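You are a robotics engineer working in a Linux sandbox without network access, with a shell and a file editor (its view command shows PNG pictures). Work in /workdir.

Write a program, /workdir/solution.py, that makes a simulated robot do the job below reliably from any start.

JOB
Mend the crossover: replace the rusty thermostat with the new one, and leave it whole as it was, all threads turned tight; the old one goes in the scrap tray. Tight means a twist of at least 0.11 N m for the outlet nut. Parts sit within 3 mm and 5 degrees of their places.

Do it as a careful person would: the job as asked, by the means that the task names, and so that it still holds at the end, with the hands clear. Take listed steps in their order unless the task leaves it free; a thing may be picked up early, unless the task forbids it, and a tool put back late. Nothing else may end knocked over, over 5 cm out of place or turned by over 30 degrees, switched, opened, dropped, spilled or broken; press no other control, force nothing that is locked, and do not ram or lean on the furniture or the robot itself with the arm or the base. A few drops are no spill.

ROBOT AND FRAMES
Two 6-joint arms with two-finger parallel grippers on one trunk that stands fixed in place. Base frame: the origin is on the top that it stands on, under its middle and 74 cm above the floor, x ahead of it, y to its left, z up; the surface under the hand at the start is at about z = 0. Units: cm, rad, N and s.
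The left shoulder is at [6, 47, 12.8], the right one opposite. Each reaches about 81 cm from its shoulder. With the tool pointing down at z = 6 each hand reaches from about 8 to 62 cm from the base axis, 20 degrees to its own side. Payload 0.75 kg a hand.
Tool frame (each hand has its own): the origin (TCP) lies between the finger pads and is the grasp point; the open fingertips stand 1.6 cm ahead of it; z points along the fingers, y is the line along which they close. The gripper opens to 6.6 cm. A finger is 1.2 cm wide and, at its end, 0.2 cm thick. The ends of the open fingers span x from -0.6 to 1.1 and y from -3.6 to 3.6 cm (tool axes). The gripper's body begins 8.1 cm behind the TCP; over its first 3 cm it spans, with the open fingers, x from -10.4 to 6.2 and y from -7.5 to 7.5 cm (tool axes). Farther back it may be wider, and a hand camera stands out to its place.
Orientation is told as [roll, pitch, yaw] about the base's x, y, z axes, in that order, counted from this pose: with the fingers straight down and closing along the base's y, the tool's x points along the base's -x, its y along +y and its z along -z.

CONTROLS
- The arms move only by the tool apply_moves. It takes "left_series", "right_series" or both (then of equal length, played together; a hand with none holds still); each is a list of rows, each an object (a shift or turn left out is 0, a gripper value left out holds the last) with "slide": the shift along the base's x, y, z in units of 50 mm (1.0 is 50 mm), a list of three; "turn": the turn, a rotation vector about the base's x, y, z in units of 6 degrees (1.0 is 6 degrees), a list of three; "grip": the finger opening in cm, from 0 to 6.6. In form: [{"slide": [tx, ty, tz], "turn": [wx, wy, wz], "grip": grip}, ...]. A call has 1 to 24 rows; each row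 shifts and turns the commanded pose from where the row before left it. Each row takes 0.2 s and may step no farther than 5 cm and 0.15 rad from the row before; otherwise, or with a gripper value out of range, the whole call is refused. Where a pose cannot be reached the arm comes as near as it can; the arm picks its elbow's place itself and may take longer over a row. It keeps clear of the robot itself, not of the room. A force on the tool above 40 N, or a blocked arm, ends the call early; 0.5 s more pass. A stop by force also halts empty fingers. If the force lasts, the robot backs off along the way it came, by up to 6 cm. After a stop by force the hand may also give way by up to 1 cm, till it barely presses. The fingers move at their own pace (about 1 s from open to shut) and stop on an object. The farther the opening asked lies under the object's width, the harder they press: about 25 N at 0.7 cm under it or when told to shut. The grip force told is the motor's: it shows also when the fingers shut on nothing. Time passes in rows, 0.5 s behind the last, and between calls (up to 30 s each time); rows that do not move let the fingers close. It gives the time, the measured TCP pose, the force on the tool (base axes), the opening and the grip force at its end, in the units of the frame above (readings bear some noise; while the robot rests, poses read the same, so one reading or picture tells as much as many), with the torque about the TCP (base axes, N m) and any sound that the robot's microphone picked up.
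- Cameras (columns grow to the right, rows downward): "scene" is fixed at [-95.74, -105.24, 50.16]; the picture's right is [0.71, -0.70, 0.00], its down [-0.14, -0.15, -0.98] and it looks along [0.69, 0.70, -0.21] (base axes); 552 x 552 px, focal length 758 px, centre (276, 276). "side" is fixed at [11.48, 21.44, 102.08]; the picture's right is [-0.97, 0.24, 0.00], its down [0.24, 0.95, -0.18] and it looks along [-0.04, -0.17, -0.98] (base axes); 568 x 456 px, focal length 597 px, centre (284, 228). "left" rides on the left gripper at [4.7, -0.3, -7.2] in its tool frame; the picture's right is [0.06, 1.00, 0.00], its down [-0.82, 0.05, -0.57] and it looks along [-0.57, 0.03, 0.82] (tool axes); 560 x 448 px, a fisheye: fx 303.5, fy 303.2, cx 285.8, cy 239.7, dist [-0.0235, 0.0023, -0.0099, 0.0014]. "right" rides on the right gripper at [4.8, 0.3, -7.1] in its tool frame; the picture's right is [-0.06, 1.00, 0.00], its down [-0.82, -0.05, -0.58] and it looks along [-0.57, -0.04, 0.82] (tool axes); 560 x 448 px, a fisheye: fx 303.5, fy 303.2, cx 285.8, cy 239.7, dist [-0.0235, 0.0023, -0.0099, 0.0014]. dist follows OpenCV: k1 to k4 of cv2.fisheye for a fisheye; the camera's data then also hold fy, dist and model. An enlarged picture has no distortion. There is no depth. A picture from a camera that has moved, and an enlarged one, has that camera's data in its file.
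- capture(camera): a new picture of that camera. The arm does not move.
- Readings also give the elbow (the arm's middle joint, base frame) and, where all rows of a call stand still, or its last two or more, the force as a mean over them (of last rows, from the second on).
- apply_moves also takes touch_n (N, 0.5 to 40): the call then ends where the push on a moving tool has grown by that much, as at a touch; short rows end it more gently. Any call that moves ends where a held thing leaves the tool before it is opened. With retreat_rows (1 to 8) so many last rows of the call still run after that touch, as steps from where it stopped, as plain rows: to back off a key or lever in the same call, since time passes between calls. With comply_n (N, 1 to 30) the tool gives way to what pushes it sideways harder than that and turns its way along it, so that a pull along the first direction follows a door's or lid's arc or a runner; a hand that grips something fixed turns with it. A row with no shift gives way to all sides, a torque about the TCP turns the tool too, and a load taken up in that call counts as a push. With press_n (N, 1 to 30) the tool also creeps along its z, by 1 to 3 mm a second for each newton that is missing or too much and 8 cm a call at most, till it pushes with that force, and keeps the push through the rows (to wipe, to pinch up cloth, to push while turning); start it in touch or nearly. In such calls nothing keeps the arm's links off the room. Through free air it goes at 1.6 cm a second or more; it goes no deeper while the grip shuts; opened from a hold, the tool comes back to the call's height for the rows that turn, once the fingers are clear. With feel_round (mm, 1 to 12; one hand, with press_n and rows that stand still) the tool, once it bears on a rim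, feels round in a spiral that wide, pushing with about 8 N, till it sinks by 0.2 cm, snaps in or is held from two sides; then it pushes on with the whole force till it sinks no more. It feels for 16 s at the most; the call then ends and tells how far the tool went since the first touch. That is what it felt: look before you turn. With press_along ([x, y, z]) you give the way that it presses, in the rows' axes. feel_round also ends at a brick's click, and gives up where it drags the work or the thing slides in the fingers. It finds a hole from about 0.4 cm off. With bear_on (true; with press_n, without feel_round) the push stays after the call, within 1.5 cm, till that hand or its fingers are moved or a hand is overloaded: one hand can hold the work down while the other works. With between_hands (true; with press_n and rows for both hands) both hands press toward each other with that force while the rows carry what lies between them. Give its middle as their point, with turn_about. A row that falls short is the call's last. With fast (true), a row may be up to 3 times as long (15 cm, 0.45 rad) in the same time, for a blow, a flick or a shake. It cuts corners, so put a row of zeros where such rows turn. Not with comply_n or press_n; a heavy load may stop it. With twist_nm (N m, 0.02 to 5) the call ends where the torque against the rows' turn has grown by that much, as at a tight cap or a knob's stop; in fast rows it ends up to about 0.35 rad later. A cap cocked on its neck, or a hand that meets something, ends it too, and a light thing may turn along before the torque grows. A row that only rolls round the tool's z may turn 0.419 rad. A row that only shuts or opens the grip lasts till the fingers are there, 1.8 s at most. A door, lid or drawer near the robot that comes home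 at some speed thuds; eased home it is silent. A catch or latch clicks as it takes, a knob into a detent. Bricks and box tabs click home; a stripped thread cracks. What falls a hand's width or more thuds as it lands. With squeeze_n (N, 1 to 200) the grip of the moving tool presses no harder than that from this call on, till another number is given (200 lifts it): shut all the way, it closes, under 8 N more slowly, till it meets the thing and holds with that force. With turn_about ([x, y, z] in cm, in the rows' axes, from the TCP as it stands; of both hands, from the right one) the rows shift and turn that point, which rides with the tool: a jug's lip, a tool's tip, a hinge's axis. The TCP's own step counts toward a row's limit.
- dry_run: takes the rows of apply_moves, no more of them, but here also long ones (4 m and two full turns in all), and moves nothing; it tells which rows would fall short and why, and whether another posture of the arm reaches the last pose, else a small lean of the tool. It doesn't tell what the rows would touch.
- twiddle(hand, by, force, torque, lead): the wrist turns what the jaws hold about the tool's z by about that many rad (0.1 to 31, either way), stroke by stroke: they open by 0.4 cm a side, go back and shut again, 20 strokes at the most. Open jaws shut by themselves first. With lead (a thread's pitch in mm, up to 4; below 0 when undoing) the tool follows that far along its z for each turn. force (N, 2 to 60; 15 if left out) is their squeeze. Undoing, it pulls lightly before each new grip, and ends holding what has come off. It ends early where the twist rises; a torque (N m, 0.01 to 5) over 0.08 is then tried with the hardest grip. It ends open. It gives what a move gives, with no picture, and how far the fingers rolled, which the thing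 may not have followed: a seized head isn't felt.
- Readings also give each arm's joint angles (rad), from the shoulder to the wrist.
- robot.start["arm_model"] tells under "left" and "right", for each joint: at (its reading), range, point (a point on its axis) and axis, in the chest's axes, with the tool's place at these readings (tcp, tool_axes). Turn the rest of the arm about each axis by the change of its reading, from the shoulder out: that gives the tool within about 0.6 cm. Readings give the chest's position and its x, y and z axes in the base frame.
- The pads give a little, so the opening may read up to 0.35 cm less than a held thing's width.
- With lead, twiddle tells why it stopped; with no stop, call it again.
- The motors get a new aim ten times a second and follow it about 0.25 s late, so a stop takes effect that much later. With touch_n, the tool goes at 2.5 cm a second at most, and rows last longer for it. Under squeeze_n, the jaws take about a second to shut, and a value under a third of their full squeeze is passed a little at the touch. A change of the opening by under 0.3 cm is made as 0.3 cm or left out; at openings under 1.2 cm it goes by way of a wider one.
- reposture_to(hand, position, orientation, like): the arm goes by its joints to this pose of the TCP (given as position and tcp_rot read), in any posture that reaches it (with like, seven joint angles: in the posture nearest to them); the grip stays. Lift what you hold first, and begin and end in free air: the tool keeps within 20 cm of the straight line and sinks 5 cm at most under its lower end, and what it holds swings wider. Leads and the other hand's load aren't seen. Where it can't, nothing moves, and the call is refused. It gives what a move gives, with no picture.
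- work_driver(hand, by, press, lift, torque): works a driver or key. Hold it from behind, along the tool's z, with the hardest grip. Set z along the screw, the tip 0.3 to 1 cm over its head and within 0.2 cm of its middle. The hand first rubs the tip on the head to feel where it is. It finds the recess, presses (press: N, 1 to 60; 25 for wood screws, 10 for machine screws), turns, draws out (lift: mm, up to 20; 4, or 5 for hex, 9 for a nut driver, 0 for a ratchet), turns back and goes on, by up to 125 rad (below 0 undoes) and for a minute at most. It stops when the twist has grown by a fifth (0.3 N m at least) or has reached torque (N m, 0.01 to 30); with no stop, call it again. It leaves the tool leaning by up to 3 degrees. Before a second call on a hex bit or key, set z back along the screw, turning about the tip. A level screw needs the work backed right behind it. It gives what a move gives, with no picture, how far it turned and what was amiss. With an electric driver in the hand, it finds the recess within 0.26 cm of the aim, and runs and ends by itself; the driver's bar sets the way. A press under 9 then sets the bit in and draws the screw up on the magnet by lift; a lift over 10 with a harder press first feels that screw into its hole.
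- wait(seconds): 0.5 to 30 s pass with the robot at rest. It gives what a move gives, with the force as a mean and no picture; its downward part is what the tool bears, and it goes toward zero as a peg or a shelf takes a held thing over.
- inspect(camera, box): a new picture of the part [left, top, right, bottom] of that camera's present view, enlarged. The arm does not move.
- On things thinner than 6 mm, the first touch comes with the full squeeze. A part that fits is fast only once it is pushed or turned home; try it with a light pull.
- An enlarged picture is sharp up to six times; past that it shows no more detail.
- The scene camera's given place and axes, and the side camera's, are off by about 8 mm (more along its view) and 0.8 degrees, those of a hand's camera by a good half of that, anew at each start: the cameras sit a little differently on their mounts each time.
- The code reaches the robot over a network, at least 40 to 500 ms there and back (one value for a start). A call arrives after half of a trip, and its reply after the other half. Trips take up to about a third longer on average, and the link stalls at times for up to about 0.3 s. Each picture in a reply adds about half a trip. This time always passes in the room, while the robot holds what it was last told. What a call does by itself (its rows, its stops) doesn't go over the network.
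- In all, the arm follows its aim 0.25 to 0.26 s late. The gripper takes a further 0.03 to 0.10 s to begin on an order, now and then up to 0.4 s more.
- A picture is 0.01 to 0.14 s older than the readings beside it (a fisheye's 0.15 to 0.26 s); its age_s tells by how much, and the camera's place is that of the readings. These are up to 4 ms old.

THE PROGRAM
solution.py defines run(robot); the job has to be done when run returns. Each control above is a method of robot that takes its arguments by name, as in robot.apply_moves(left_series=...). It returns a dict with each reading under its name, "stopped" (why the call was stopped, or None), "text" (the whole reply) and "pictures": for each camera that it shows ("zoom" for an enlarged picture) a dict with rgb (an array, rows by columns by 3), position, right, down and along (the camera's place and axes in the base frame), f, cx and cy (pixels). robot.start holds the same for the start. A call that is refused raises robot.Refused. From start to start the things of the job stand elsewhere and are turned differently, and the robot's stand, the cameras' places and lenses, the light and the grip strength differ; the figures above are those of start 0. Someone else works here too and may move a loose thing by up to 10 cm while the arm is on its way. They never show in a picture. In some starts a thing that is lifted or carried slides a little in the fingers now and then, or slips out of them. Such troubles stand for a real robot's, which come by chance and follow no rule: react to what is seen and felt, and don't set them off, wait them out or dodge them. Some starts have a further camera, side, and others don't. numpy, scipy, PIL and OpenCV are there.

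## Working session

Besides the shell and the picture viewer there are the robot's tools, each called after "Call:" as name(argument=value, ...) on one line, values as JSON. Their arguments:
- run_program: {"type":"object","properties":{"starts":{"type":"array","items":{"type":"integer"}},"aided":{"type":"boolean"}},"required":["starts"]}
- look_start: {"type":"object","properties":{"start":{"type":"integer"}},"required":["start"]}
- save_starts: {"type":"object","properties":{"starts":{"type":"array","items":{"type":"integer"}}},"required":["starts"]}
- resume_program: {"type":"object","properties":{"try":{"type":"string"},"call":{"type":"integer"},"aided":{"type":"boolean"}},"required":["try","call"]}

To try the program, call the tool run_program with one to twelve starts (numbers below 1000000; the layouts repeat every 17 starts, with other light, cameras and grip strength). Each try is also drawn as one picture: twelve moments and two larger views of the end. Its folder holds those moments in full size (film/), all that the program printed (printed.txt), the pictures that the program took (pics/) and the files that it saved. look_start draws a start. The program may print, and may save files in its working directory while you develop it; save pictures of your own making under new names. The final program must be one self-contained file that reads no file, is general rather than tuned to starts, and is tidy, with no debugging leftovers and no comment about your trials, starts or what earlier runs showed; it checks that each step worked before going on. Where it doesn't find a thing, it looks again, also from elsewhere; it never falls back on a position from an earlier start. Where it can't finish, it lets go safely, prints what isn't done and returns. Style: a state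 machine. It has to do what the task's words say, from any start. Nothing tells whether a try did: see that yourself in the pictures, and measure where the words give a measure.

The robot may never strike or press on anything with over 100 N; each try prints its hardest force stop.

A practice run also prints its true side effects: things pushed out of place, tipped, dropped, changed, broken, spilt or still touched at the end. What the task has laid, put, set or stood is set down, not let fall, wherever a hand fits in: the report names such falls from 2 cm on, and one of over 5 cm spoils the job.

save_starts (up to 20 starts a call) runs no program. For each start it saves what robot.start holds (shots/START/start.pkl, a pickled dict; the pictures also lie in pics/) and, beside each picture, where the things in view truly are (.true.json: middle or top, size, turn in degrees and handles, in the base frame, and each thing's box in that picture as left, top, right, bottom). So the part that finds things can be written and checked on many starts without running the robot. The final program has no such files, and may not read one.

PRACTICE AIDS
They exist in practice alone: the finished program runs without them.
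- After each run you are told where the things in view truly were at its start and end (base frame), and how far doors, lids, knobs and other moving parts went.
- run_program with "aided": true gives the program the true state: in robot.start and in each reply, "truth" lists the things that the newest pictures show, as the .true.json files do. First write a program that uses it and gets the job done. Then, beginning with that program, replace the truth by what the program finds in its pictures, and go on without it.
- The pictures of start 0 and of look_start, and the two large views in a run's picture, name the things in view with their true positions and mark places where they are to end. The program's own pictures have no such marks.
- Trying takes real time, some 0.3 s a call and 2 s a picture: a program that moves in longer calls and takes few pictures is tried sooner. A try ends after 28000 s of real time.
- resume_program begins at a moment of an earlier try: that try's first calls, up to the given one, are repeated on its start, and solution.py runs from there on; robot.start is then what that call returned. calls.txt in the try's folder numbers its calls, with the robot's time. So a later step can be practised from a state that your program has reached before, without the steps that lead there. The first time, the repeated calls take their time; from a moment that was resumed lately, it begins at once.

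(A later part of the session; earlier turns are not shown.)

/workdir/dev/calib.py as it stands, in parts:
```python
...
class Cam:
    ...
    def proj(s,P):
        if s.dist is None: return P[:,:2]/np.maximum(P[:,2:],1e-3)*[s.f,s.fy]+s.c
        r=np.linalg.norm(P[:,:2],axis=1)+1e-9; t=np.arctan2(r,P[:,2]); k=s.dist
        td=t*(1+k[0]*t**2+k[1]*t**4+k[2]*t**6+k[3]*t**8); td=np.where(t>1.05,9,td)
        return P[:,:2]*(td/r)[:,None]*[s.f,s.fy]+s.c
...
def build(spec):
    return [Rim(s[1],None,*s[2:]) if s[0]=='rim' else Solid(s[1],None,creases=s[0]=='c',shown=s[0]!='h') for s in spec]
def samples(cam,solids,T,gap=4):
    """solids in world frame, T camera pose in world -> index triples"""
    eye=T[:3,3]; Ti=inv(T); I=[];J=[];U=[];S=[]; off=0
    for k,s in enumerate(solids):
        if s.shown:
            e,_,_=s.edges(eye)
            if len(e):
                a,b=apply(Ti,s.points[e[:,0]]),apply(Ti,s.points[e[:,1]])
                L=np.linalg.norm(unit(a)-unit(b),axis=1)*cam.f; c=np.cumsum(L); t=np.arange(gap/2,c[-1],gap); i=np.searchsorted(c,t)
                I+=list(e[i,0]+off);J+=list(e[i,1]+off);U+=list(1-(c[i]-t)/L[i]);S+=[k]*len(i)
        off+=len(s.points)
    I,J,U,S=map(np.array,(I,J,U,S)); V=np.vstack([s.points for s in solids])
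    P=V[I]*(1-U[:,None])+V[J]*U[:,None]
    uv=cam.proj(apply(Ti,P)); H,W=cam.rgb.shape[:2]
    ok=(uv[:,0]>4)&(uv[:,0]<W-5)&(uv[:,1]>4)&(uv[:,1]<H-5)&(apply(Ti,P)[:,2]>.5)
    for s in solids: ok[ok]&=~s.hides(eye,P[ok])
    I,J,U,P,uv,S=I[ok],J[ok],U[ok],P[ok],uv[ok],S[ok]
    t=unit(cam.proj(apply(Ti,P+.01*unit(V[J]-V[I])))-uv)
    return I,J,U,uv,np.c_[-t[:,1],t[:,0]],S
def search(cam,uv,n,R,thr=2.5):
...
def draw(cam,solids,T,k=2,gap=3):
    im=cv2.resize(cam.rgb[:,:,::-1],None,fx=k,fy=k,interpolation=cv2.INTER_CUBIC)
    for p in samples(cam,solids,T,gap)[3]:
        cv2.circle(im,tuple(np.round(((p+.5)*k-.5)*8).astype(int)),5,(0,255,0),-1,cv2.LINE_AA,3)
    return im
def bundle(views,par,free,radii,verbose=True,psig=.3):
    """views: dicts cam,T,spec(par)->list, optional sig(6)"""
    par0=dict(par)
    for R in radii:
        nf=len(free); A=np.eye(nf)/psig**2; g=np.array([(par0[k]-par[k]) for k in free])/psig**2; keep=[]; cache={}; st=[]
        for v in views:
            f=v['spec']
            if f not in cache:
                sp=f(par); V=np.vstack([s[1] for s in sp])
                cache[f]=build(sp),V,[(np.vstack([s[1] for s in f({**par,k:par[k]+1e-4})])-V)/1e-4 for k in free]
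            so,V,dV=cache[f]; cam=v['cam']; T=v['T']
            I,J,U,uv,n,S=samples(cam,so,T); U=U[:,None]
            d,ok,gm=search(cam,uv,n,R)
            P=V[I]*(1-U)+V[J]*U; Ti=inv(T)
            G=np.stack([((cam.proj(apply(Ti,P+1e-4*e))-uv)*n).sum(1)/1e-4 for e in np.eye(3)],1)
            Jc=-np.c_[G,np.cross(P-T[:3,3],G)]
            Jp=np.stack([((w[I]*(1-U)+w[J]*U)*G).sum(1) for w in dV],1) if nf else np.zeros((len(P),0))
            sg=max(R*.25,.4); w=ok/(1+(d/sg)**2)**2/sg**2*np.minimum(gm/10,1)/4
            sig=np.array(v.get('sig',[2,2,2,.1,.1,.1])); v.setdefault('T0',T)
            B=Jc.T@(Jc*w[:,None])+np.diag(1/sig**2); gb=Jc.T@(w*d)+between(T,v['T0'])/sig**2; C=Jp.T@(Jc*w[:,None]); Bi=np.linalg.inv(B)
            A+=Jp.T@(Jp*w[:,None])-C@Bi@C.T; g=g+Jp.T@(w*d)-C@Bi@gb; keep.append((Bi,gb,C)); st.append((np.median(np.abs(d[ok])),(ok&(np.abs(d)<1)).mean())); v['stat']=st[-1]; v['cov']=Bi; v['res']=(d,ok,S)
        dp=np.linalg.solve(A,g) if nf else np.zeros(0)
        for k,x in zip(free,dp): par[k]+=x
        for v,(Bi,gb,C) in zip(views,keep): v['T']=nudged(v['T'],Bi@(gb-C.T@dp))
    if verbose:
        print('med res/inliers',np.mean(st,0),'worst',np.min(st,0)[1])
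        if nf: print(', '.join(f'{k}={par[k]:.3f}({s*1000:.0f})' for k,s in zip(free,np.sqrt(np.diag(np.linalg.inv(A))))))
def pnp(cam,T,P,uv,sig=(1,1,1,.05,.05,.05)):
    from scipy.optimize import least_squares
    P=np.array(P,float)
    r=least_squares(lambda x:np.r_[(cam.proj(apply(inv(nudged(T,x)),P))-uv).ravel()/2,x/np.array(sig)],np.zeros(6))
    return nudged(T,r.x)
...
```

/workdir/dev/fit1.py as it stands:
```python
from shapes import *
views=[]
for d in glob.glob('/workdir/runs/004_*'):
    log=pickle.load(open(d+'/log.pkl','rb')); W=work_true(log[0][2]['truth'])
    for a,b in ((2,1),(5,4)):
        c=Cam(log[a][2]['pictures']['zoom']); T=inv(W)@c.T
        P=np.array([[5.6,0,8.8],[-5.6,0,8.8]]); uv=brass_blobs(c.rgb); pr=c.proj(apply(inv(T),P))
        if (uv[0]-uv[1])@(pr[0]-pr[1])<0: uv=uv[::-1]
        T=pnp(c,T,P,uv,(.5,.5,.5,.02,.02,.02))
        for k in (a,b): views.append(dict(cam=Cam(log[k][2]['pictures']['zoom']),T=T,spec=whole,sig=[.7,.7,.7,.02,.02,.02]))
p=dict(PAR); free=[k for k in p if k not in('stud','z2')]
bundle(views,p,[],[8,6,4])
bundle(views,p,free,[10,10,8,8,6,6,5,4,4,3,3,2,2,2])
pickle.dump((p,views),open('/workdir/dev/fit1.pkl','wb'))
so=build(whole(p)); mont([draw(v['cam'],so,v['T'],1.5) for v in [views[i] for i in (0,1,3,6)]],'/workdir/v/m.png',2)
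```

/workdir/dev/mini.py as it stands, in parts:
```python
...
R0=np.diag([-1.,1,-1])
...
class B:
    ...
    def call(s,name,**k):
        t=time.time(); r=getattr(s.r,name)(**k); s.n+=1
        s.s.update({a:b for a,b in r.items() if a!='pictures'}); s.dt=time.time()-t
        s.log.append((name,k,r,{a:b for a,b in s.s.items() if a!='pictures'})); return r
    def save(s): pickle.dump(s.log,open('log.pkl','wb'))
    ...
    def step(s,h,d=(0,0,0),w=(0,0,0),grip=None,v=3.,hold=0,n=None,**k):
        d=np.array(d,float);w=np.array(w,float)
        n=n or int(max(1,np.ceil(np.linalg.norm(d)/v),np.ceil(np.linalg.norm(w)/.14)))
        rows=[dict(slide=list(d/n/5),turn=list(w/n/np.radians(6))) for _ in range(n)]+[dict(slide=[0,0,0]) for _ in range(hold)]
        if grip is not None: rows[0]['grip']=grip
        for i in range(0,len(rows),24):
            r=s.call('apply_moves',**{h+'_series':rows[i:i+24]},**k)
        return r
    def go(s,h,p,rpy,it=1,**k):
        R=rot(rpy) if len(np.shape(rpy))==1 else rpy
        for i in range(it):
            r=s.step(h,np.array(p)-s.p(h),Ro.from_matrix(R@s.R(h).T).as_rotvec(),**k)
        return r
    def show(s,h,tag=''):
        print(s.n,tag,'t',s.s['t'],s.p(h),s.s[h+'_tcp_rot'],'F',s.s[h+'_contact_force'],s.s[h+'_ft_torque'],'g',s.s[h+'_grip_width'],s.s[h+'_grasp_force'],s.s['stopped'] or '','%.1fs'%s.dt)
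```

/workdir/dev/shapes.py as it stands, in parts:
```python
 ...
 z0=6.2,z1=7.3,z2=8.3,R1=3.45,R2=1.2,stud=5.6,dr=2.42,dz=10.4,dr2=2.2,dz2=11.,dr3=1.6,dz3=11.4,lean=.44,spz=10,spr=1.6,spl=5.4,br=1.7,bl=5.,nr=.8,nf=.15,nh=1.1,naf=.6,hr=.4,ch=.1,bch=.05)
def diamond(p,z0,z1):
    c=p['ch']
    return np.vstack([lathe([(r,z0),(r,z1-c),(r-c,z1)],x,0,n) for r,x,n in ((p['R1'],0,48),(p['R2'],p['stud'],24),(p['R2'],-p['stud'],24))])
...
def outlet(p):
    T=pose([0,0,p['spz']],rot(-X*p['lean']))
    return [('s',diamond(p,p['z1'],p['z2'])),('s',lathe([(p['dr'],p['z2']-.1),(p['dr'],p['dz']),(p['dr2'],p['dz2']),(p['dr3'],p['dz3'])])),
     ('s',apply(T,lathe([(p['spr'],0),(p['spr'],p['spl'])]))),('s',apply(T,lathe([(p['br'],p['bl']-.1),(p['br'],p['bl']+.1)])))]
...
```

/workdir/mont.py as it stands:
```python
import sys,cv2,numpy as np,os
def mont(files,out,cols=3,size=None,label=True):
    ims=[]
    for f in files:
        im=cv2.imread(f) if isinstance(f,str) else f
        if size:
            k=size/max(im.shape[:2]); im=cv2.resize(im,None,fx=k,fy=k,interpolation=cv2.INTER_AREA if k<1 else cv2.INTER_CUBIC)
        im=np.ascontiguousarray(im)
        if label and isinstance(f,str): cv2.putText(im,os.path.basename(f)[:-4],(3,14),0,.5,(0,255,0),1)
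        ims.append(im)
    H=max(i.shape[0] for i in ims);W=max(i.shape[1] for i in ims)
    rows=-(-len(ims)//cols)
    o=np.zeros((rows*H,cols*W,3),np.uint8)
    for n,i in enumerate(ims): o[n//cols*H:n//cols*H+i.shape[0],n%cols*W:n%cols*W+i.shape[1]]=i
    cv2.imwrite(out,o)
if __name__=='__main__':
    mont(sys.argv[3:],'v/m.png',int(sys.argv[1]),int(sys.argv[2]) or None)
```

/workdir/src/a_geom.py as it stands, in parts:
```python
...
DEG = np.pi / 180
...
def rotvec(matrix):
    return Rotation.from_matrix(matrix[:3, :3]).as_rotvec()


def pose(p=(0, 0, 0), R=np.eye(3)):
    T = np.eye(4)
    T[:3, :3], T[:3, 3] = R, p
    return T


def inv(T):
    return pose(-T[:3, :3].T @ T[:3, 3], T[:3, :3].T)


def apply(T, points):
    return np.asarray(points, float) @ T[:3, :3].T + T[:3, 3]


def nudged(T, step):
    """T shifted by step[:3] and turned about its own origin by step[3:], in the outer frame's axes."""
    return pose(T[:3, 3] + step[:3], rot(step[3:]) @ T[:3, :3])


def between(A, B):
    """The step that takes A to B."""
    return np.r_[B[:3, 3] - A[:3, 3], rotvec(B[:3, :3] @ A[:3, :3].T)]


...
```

View /workdir/v/m.png

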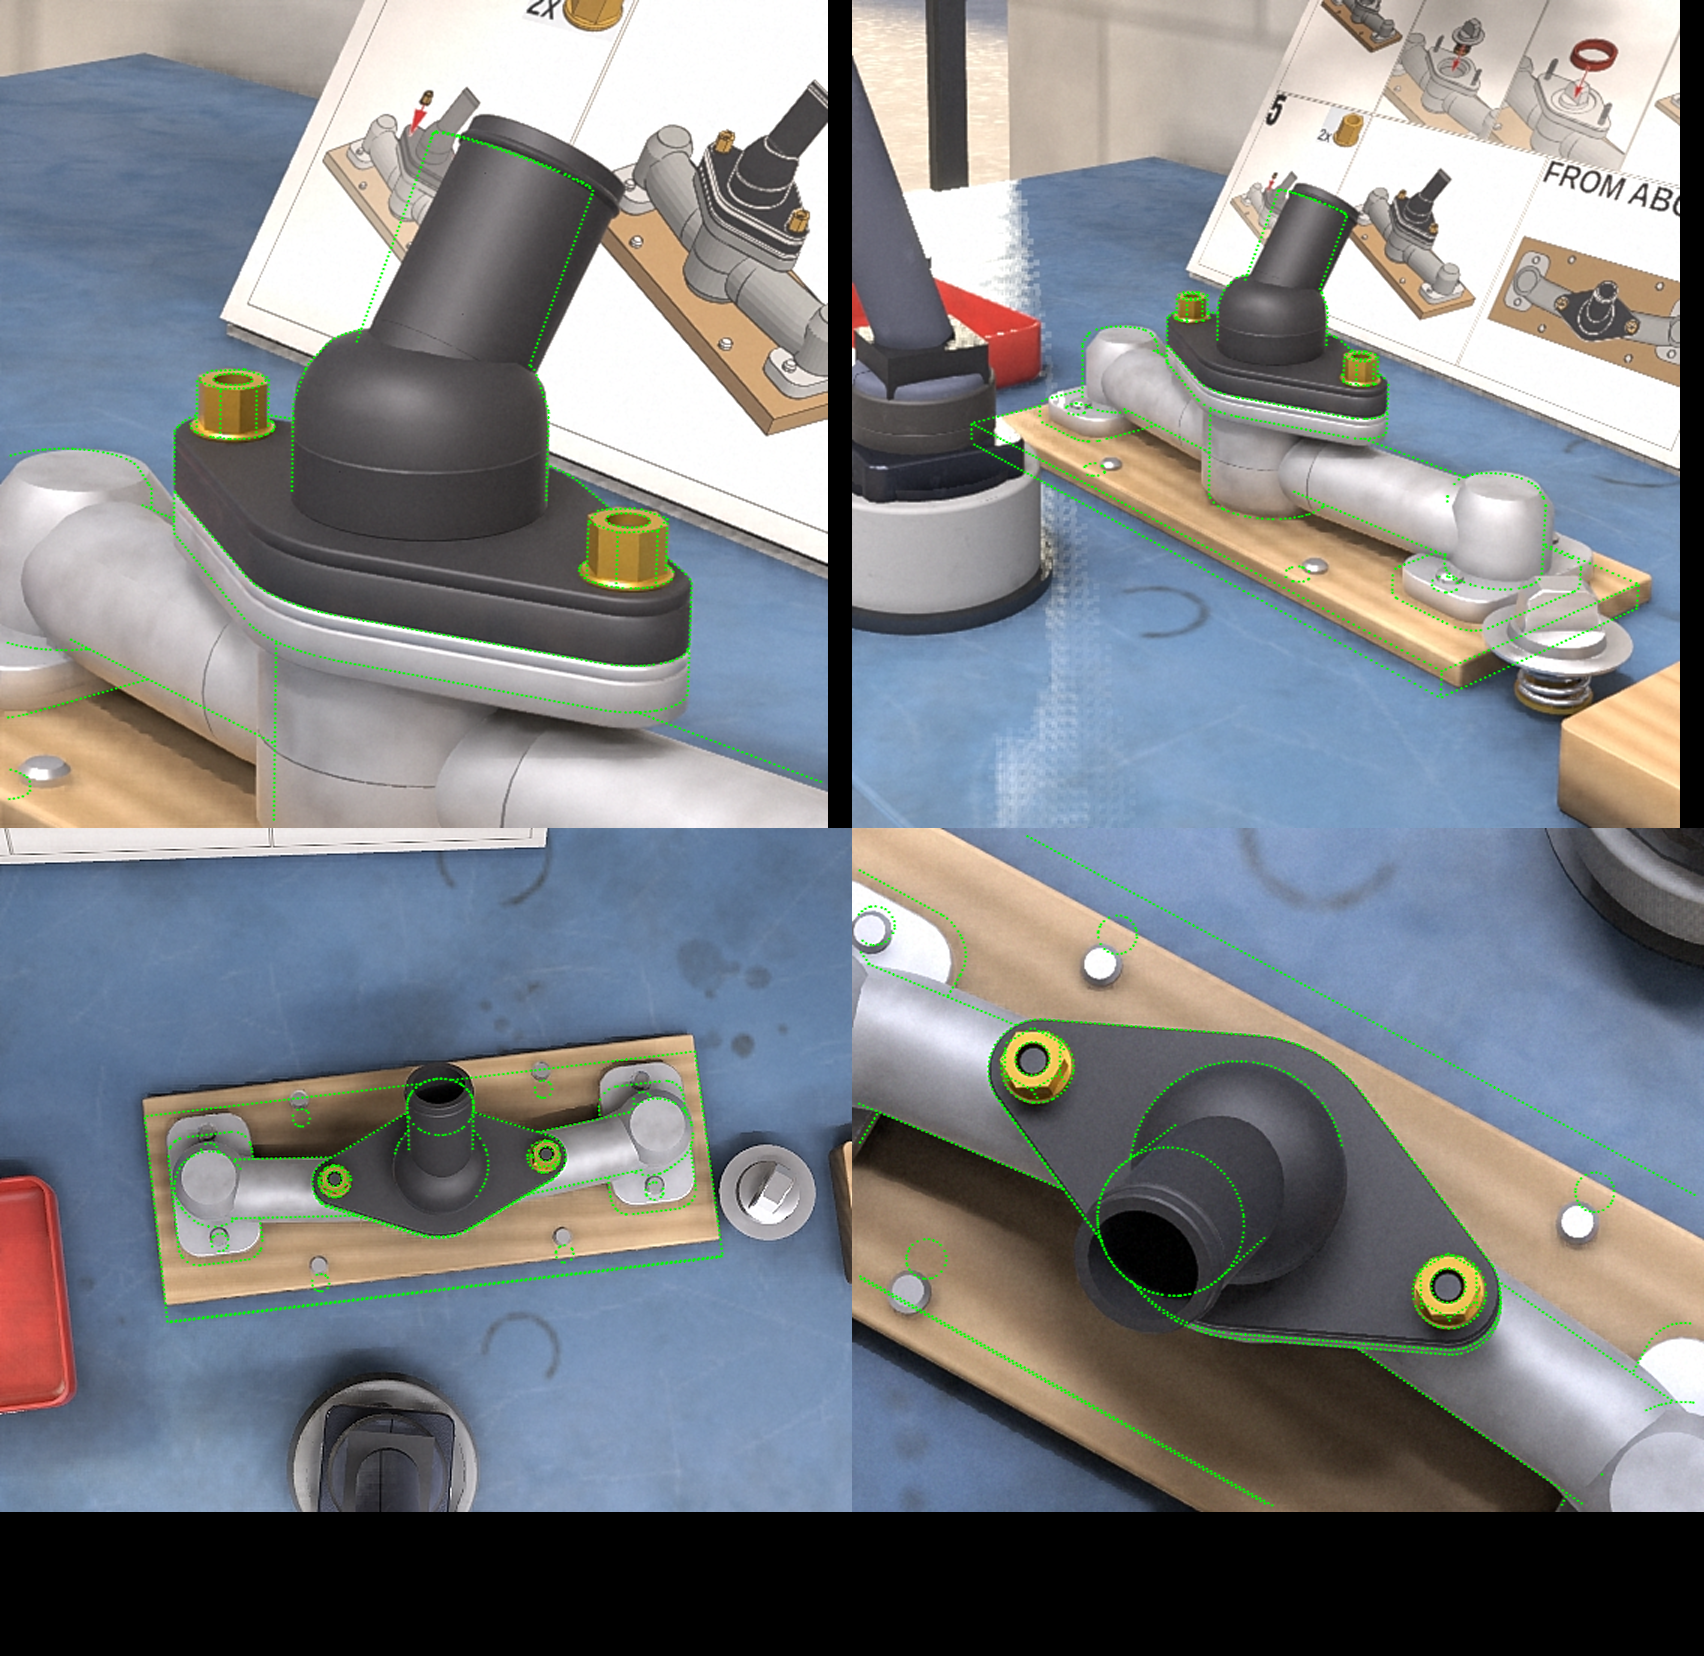

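```bash
cd /workdir/dev; python3 - <<'E'
s=open('shapes.py').read()
s=s.replace("def diamond","PAR.update(by0=-5,by1=7,fy0=-2.4,fy1=5.6,fb0=-1.4,fb1=4.6,ey=1.6,spy=.5,spl=5.5,bl=5.2,z0=6.1,z1=7.1,nr=.86,naf=.65,dr=2.46,R1=3.5,ez2=5.8,er=2.)\ndef diamond",1).replace("pose([0,0,p['spz']]","pose([0,p['spy'],p['spz']]")
open('shapes.py','w').write(s)
s=open('fit1.py').read().replace("('stud','z2')","('stud','z2','spz')").replace("1.5)","1.2)").replace("[10,10,8,8,","[14,14,12,12,10,10,8,8,")
open('fit1.py','w').write(s)
E
python3 fit1.py
```

```text
med res/inliers [0.813 0.54 ] worst 0.35246727089627394
med res/inliers [0.259 0.786] worst 0.6882494004796164
bx=16.009(11), by0=-5.001(6), by1=6.996(7), bz=0.903(5), sx=6.965(8), sy=4.854(8), sr=0.446(5), sh=0.329(59), sr2=0.394(25), sh2=0.517(21), fx=12.463(8), fw=2.320(7), fy0=-2.394(13), fy1=5.369(12), fr=1.154(29), fz=2.049(8), fb0=-1.485(13), fb1=4.522(26), ex=12.426(10), ey=1.410(7), er=2.105(6), ez=4.457(23), er2=1.504(20), ez2=5.263(12), pr=1.554(5), pz=3.763(21), pz0=3.667(30), py0=0.135(20), cr=2.717(10), z0=5.719(5), z1=6.918(5), R1=3.491(3), R2=1.196(3), dr=2.475(4), dz=10.034(36), dr2=2.250(25), dz2=10.851(38), dr3=1.719(89), dz3=11.255(38), lean=0.610(2), spr=1.636(2), spl=5.700(10), br=1.711(5), bl=5.228(10), nr=0.865(3), nf=0.005(14), nh=0.999(5), naf=0.664(3), hr=0.401(3), ch=0.168(10), bch=0.050(300), spy=0.066(10)
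```

View /workdir/v/m.png

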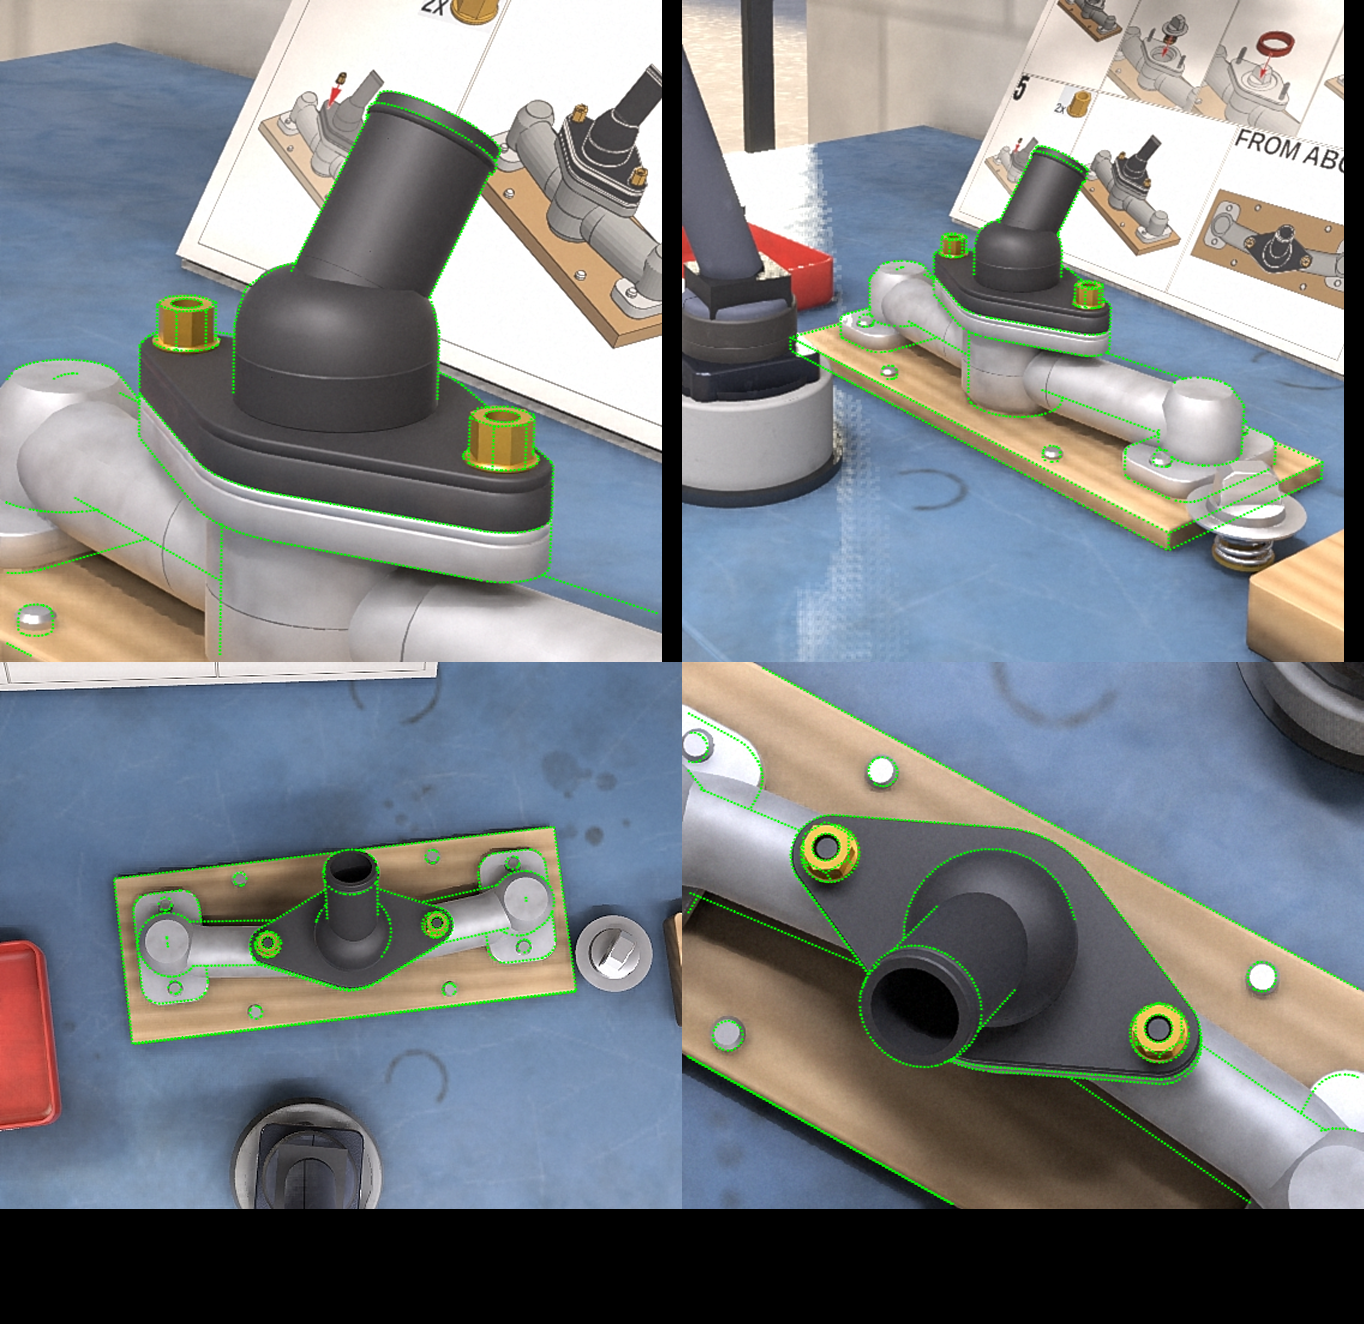

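```bash
cd /workdir; cat > solution.py <<'E'
import sys; sys.path.insert(0,'/workdir/dev')
from mini import *
def zoom(b,cam,p,r):
    c=b.r.start['pictures'][cam]; d=np.array(p)-c['position']; z=d@c['along']
    u=c['cx']+c['f']*(d@c['right'])/z; v=c['cy']+c['f']*(d@c['down'])/z; k=c['f']*r/z
    H,W=c['rgb'].shape[:2]
    b.call('inspect',camera=cam,box=[int(max(0,u-k)),int(max(0,v-k)),int(min(W,u+k)),int(min(H,v+k))])
def run(robot):
    b=B(robot); T=robot.start['truth']; rng=np.random.default_rng(1)
    n=np.mean([t['centre'] for t in T if t['name']=='outlet nut'],0)
    for h,s in (('left',1),('right',-1)): b.go(h,[24,s*33,28],[0,0,0],v=4)
    for h,s in (('left',1),('right',-1)):
        for g in (6.6,5,3.5,2,1.3,0,6.6):
            b.step(h,grip=g); b.call('capture',camera=h)
            if g in (1.3,0,6.6): b.call('inspect',camera=h,box=[160,100,400,340])
        for i,yaw in enumerate(np.linspace(-1.4,1.2,16)*s):
            p=[max(n[0],16)+rng.uniform(-2,5),n[1]+s*rng.uniform(-6,10),rng.uniform(19.5,26)]
            b.go(h,p,Ro.from_euler('xyz',[rng.uniform(-.15,.15),rng.uniform(-.1,.3),yaw]).as_matrix()@R0,v=4); b.call('capture',camera=h)
            if b.s['stopped']: b.show(h)
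        c=robot.start['pictures']['scene']; p=np.array([21,0,20]); a=np.arctan2(*(p-c['position'])[1::-1]); a=(a+np.pi/2)%np.pi-np.pi/2
        if h=='left':
          for yaw in (a,a-np.sign(a)*np.pi/2):
            b.go(h,p,[0,0,yaw],grip=1.3); zoom(b,'scene',p+[0,0,5],9);zoom(b,'scene',p+[0,0,0],4)
        b.go(h,[24,s*33,28],[0,0,0],v=4,grip=6.6)
    b.save()
E
```

```text
(no output)
```

Call:
run_program(starts=[2,15,14], aided=true)

```text
start 2: the program ran to its end; ended at 108 s after 110 calls; force stops 1, the hardest at 40 N; side effects: none; picture: runs/005_start2/film.png
truly, at the start (base frame, cm): new thermostat middle [18.8, -18.9, 2.4], turned 95.0 degrees; water outlet middle [20.2, -0.5, 11.3], turned -88.0 degrees; outlet nut middle [19.4, 5.0, 8.8], turned -88.0 degrees; outlet nut middle [19.9, -6.2, 8.8], turned -88.0 degrees; scrap top [15.1, 28.3, 0.4], turned -88.0 degrees; thermostat leaflet middle [47.6, -6.6, 13.2], turned -75.0 degrees; thermostat holder middle [16.2, -27.7, 1.6], turned -88.0 degrees; scrap tray middle [15.1, 28.3, 1.7], turned -88.0 degrees
truly, at the end (base frame, cm): new thermostat middle [18.8, -18.9, 2.4], turned 95.0 degrees; water outlet middle [20.2, -0.5, 11.3], turned -88.0 degrees; outlet nut middle [19.4, 5.0, 8.8], turned -88.0 degrees; outlet nut middle [19.9, -6.2, 8.8], turned -88.0 degrees; scrap top [15.1, 28.3, 0.4], turned -88.0 degrees; thermostat holder middle [16.2, -27.7, 1.6], turned -88.0 degrees; scrap tray middle [15.1, 28.3, 1.7], turned -88.0 degrees; thermostat leaflet middle [47.6, -6.6, 13.2], turned -75.0 degrees

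start 15: the program ran to its end; ended at 76 s after 110 calls; force stops 0; side effects: none; picture: runs/005_start15/film.png
truly, at the start (base frame, cm): new thermostat middle [25.2, -21.7, 2.0], turned -10.0 degrees; water outlet middle [17.6, -3.8, 10.9], turned -86.0 degrees; outlet nut middle [16.6, 1.8, 8.4], turned -86.0 degrees; outlet nut middle [17.4, -9.4, 8.4], turned -86.0 degrees; scrap top [11.4, 24.9, 0.0], turned -86.0 degrees; thermostat leaflet middle [45.2, -5.2, 12.8], turned -78.0 degrees; thermostat holder middle [14.4, -31.1, 1.2], turned -86.0 degrees; scrap tray middle [11.4, 24.9, 1.3], turned -86.0 degrees
truly, at the end (base frame, cm): new thermostat middle [25.2, -21.7, 2.0], turned -10.0 degrees; water outlet middle [17.6, -3.8, 10.9], turned -86.0 degrees; outlet nut middle [16.6, 1.8, 8.4], turned -86.0 degrees; outlet nut middle [17.4, -9.4, 8.4], turned -86.0 degrees; scrap top [11.4, 24.9, 0.0], turned -86.0 degrees; thermostat holder middle [14.4, -31.1, 1.2], turned -86.0 degrees; scrap tray middle [11.4, 24.9, 1.3], turned -86.0 degrees; thermostat leaflet middle [45.2, -5.2, 12.8], turned -78.0 degrees

start 14: the program ran to its end; ended at 75 s after 110 calls; force stops 0; side effects: none; picture: runs/005_start14/film.png
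truly, at the start (base frame, cm): new thermostat middle [30.1, 19.2, 2.2], turned -130.0 degrees; water outlet middle [16.6, 8.4, 11.1], turned 83.0 degrees; outlet nut middle [16.5, 2.8, 8.7], turned 83.0 degrees; outlet nut middle [17.8, 13.9, 8.7], turned 83.0 degrees; scrap top [17.2, -20.8, 0.2], turned 83.0 degrees; thermostat holder middle [24.7, 34.7, 1.4], turned 83.0 degrees; scrap tray middle [17.2, -20.8, 1.5], turned 83.0 degrees
truly, at the end (base frame, cm): new thermostat middle [30.1, 19.2, 2.2], turned -130.0 degrees; water outlet middle [16.6, 8.4, 11.1], turned 83.0 degrees; outlet nut middle [16.5, 2.8, 8.7], turned 83.0 degrees; outlet nut middle [17.8, 13.9, 8.7], turned 83.0 degrees; scrap top [17.2, -20.8, 0.2], turned 83.0 degrees; thermostat holder middle [24.7, 34.7, 1.4], turned 83.0 degrees; scrap tray middle [17.2, -20.8, 1.5], turned 83.0 degrees
```

```bash
cd /workdir/dev; cat > t.py <<'E'
from calib import *
log=pickle.load(open('/workdir/runs/005_start15/log.pkl','rb'))
a=[l[2]['pictures']['zoom']['rgb'][:,:,::-1] for l in log if l[0]=='inspect' and l[1]['camera']=='scene']
b=[l[2]['pictures']['zoom']['rgb'][:,:,::-1] for l in log if l[0]=='inspect' and l[1]['camera']=='left']
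c=[l[2]['pictures']['left']['rgb'][:,:,::-1] for l in log if l[0]=='capture' and l[1]['camera']=='left']
mont(a+b[:3]+[c[4]],'/workdir/v/m.png',4,440)
print([(l[3]['left_grip_width'],l[3]['left_grasp_force']) for l in log if l[0]=='capture'][:7])
from mini import rot as rr
for s in range(4):
    st=pickle.load(open(f'/workdir/shots/{s}/start.pkl','rb'))
    for h in ('left','right'):
        p=st['pictures'][h]; T=inv(pose(st[h+'_position'],rr(st[h+'_tcp_rot'])))@Cam(p).T
        print(s,h,T[:3,3],rotvec(T),p['f'],p['fy'],p['cx'],p['cy'],p['dist'],p['rgb'].shape)
E
python3 t.py
```

```text
[(6.6, 0.2), (5.0, 0.1), (3.5, 0.1), (2.0, 0.1), (1.3, 0.0), (0.0, 25.7), (6.56, 0.1)]
0 left [ 4.745 -0.2   -7.161] [-0.489 -0.462  1.46 ] 303.5 303.2 285.8 239.7 [-0.024  0.002 -0.01   0.001] (448, 560, 3)
0 right [ 4.722  0.344 -7.178] [-0.468 -0.499  1.574] 303.5 303.2 285.8 239.7 [-0.024  0.002 -0.01   0.001] (448, 560, 3)
1 left [ 4.751 -0.219 -7.137] [-0.49  -0.462  1.458] 303.5 303.2 285.8 239.7 [-0.024  0.002 -0.01   0.001] (448, 560, 3)
1 right [ 4.738  0.328 -7.19 ] [-0.469 -0.5    1.573] 303.5 303.2 285.8 239.7 [-0.024  0.002 -0.01   0.001] (448, 560, 3)
2 left [ 4.745 -0.218 -7.16 ] [-0.491 -0.459  1.46 ] 303.5 303.2 285.8 239.7 [-0.024  0.002 -0.01   0.001] (448, 560, 3)
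2 right [ 4.704  0.28  -7.181] [-0.47  -0.497  1.576] 303.5 303.2 285.8 239.7 [-0.024  0.002 -0.01   0.001] (448, 560, 3)
3 left [ 4.749 -0.218 -7.129] [-0.49  -0.461  1.458] 303.5 303.2 285.8 239.7 [-0.024  0.002 -0.01   0.001] (448, 560, 3)
3 right [ 4.709  0.325 -7.192] [-0.47  -0.499  1.575] 303.5 303.2 285.8 239.7 [-0.024  0.002 -0.01   0.001] (448, 560, 3)
```

View /workdir/v/m.png

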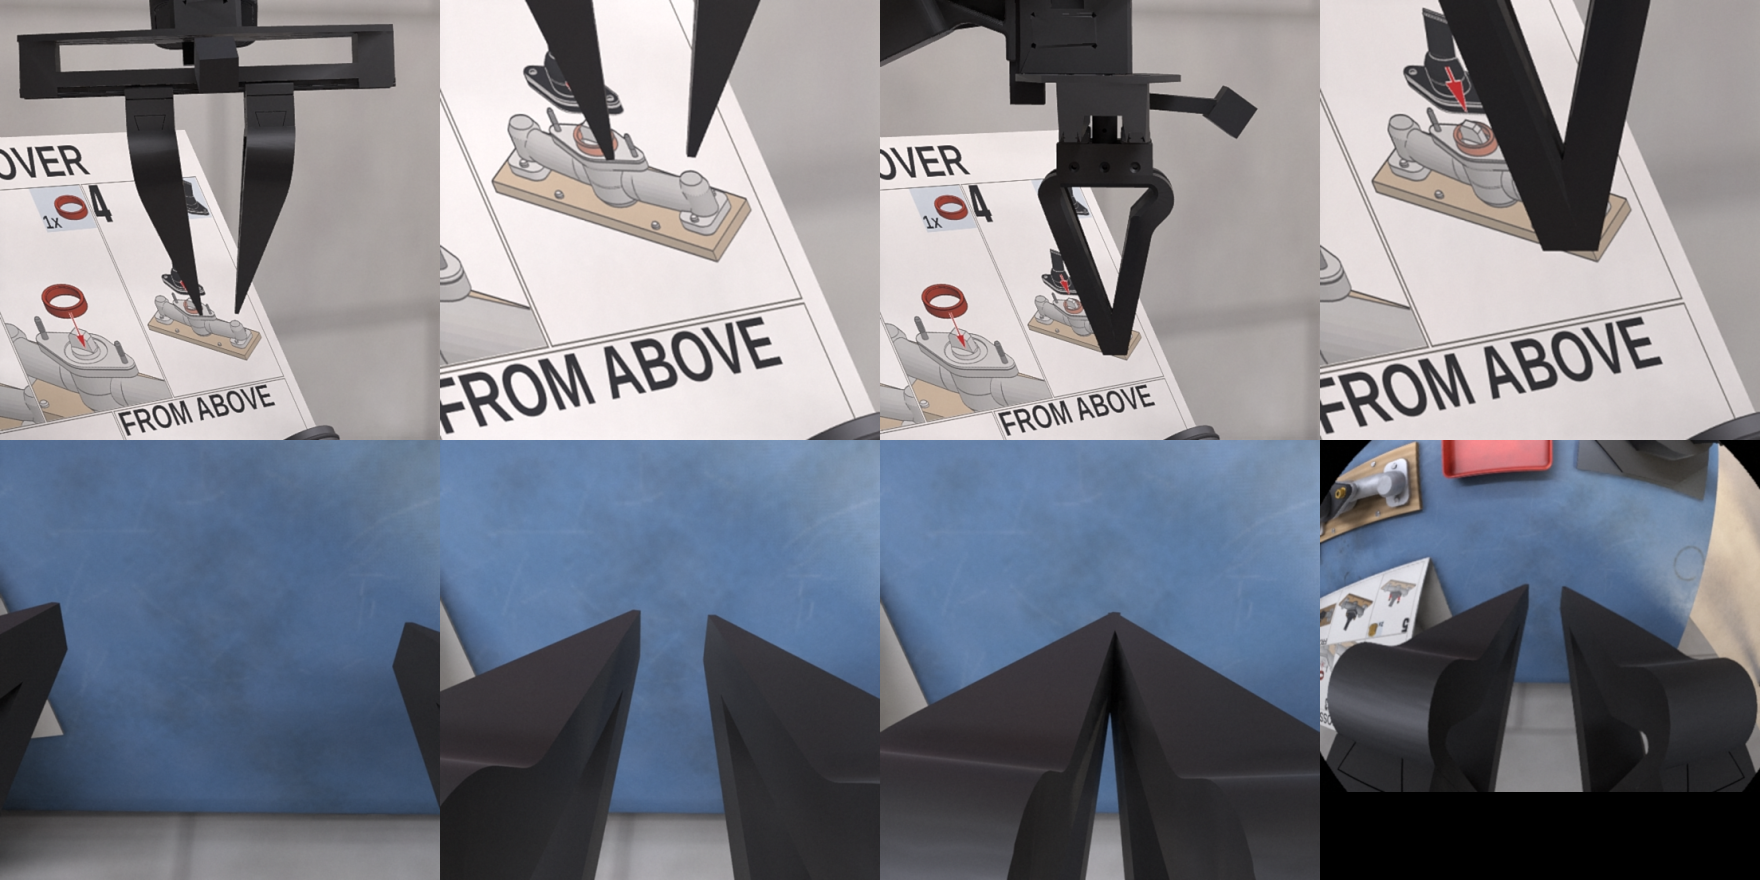

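```bash
cd /workdir/dev; cat ../runs/005_start2/printed.txt | cut -c1-400; python3 - <<'E'
s=open('calib.py').read()
s=s.replace("    for s in solids: ok[ok]&=","    if hasattr(cam,'mask'): ok[ok]&=cam.mask[uv[ok,1].astype(int),uv[ok,0].astype(int)]==0\n    for s in solids: ok[ok]&=")
s=s.replace("I,J,U,uv,n,S=samples(cam,so,T); U=U[:,None]","I,J,U,uv,n,S=samples(cam,so,T)\n            if 'keep' in v:\n                kk=v['keep'](V[I]*(1-U[:,None])+V[J]*U[:,None]); I,J,U,uv,n,S=I[kk],J[kk],U[kk],uv[kk],n[kk],S[kk]\n            U=U[:,None]")
open('calib.py','w').write(s)
E
cat > fit2.py <<'E'
from shapes import *
from mini import rot as rr
from scipy.optimize import least_squares
FP=dict(xa=-.6,xb=.6,zt=1.6,y0=0.,t0=.15,xa2=-2.,xb2=1.8,y1=.55,t1=1.9,gs=1.,zta=1.6,t0a=.15,t1a=1.9,y0a=0,y1a=.55)
def fing(g):
    def f(p):
        v=np.array([[p['xa'],p['y0a'],p['zta']],[p['xb'],p['y0'],p['zt']],[p['xa'],p['y0a']+p['t0'],p['zta']],[p['xb'],p['y0']+p['t0'],p['zt']],
           [p['xa2'],p['y1'],-4],[p['xb2'],p['y1'],-4],[p['xa2'],p['y1']+p['t1'],-4],[p['xb2'],p['y1']+p['t1'],-4]])
        v[[0,2],1]+=p['y0']-p['y0a']; v[[0,2],2]=p['zt']
        v=v+[0,g/2*p['gs'],0]
        return [('s',v),('s',v*[1,-1,1])]
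    return f
def tips(rgb):
    m=cv2.GaussianBlur(rgb,(0,0),1).max(2)<75
    m=cv2.morphologyEx(m.astype(np.uint8),cv2.MORPH_OPEN,np.ones((3,3))); _,l=cv2.connectedComponents(m[150:330,90:490]); out=[]
    for c in (slice(20,130),slice(265,380)):
        k=np.bincount(l[100:,c].ravel())[1:].argmax()+1; ys,xs=np.nonzero(l==k); i=ys<ys.min()+2; out.append([xs[i].mean()+90,ys.min()+150])
    return np.array(out)
if __name__=='__main__':
  groups=[]
  for d in sorted(glob.glob('/workdir/runs/005_*')):
    log=pickle.load(open(d+'/log.pkl','rb'))
    for h in ('left','right'):
        L=[l for l in log if l[0] in('capture','inspect') and l[1]['camera']==h][:11]
        c=Cam(L[0][2]['pictures'][h]); Tn=inv(pose(L[0][3][h+'_position'],rr(L[0][3][h+'_tcp_rot'])))@c.T
        T=pnp(c,Tn,[[.6,-3.37,1.6],[.6,3.37,1.6]],tips(c.rgb),(.4,.4,.4,.005,.005,.005))
        groups.append((d[-7:],h,Tn,[dict(cam=Cam(list(l[2]['pictures'].values())[0]),T=T,T0=Tn,g=l[3][h+'_grip_width'],spec=fing(l[3][h+'_grip_width']),keep=lambda P:P[:,2]>-2.8,sig=[.3,.3,.3,.005,.005,.005]) for l in L if l[3][h+'_grip_width']>.5]))
  p=dict(FP); free=['xb','y0','t0','xa2','xb2','y1','t1','xa','zt']
  Ts=[g[3][0]['T'] for g in groups]
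  for R in [25,20,15,10,8,6,4,3,2,2]:
    data=[]
    for gi,g in enumerate(groups):
        for v in g[3]:
            sp=v['spec'](p); V=np.vstack([s[1] for s in sp]); I,J,U,uv,n,S=samples(v['cam'],build(sp),Ts[gi],3); U=U[:,None]
            dd,ok,gm=search(v['cam'],uv,n,R,6); ok&=v['keep'](V[I]*(1-U)+V[J]*U)
            data.append((gi,v,I[ok],J[ok],U[ok],(uv+n*dd[:,None])[ok],n[ok]))
    def res(x,split=False):
        q={**p,**{k:p[k]+x[i] for i,k in enumerate(free)}}; T=[nudged(t,x[len(free)+6*i:len(free)+6*i+6]) for i,t in enumerate(Ts)]; r=[]
        for gi,v,I,J,U,uv,n in data:
            V=np.vstack([s[1] for s in v['spec'](q)]); r.append(((v['cam'].proj(apply(inv(T[gi]),V[I]*(1-U)+V[J]*U))-uv+(x[-2:] if v['cam'].dist is not None else 0))*n).sum(1))
        if split: return r,q,T
        r=np.concatenate(r); s=max(R/4,.5); r=np.sign(r)*np.sqrt(np.log1p((r/s)**2))/3
        return np.r_[r,np.concatenate([between(g[2],t)/[.3,.3,.3,.005,.005,.005] for g,t in zip(groups,T)]),x[-2:]]
    x=least_squares(res,np.zeros(len(free)+6*len(Ts)+2),max_nfev=6,x_scale='jac').x; r,p,Ts=res(x,True)
  print({k:round(float(p[k]),3) for k in free},'fish offset',x[-2:]); print(np.array([np.median(np.abs(a)) for a in r]).reshape(len(Ts),-1))
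  for g,t in zip(groups,Ts): b=between(g[2],t); print(g[0],g[1],b[:3],b[3:]/DEG)
  pickle.dump((p,{(g[0],g[1]):t for g,t in zip(groups,Ts)}),open('fit2.pkl','wb'))
  mont([draw(v['cam'],build(v['spec'](p)),Ts[0],1) for v in groups[0][3][:2]+groups[0][3][6:7]],'/workdir/v/m.png',3)
E
time python3 fit2.py
```

```text
{'xb': 0.709, 'y0': -0.008, 't0': 0.173, 'xa2': -2.162, 'xb2': 1.718, 'y1': 0.519, 't1': 2.042, 'xa': -0.291, 'zt': 1.225} fish offset [-0.196 -0.143]
[[0.224 0.198 0.176 0.155 0.175 0.184 0.162 0.133 0.473]
 [0.15  0.071 0.081 0.102 0.139 0.177 0.206 0.144 0.065]
 [0.108 0.223 0.295 0.312 0.176 0.107 0.175 0.218 0.085]
 [0.117 0.101 0.112 0.103 0.104 0.1   0.234 0.111 0.084]
 [0.252 0.066 1.083 1.072 1.138 0.083 0.073 0.226 0.069]
 [0.089 0.086 0.067 0.079 0.125 0.125 0.106 0.093 0.091]]
start14 left [-0.462 -0.292 -0.119] [-0.568  0.168  0.233]
start14 right [-0.078  0.114  0.268] [ 0.433 -0.361  0.424]
start15 left [-0.505  0.035  0.595] [-0.102  0.21  -1.291]
start15 right [-0.299  0.211 -0.454] [0.237 0.077 0.1  ]
_start2 left [-0.825  0.216  0.685] [-0.277  0.128  0.048]
_start2 right [-0.233  0.115 -0.735] [-0.091 -0.286  0.156]
real	0m17.941s
user	0m27.256s
sys	0m0.364s
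```

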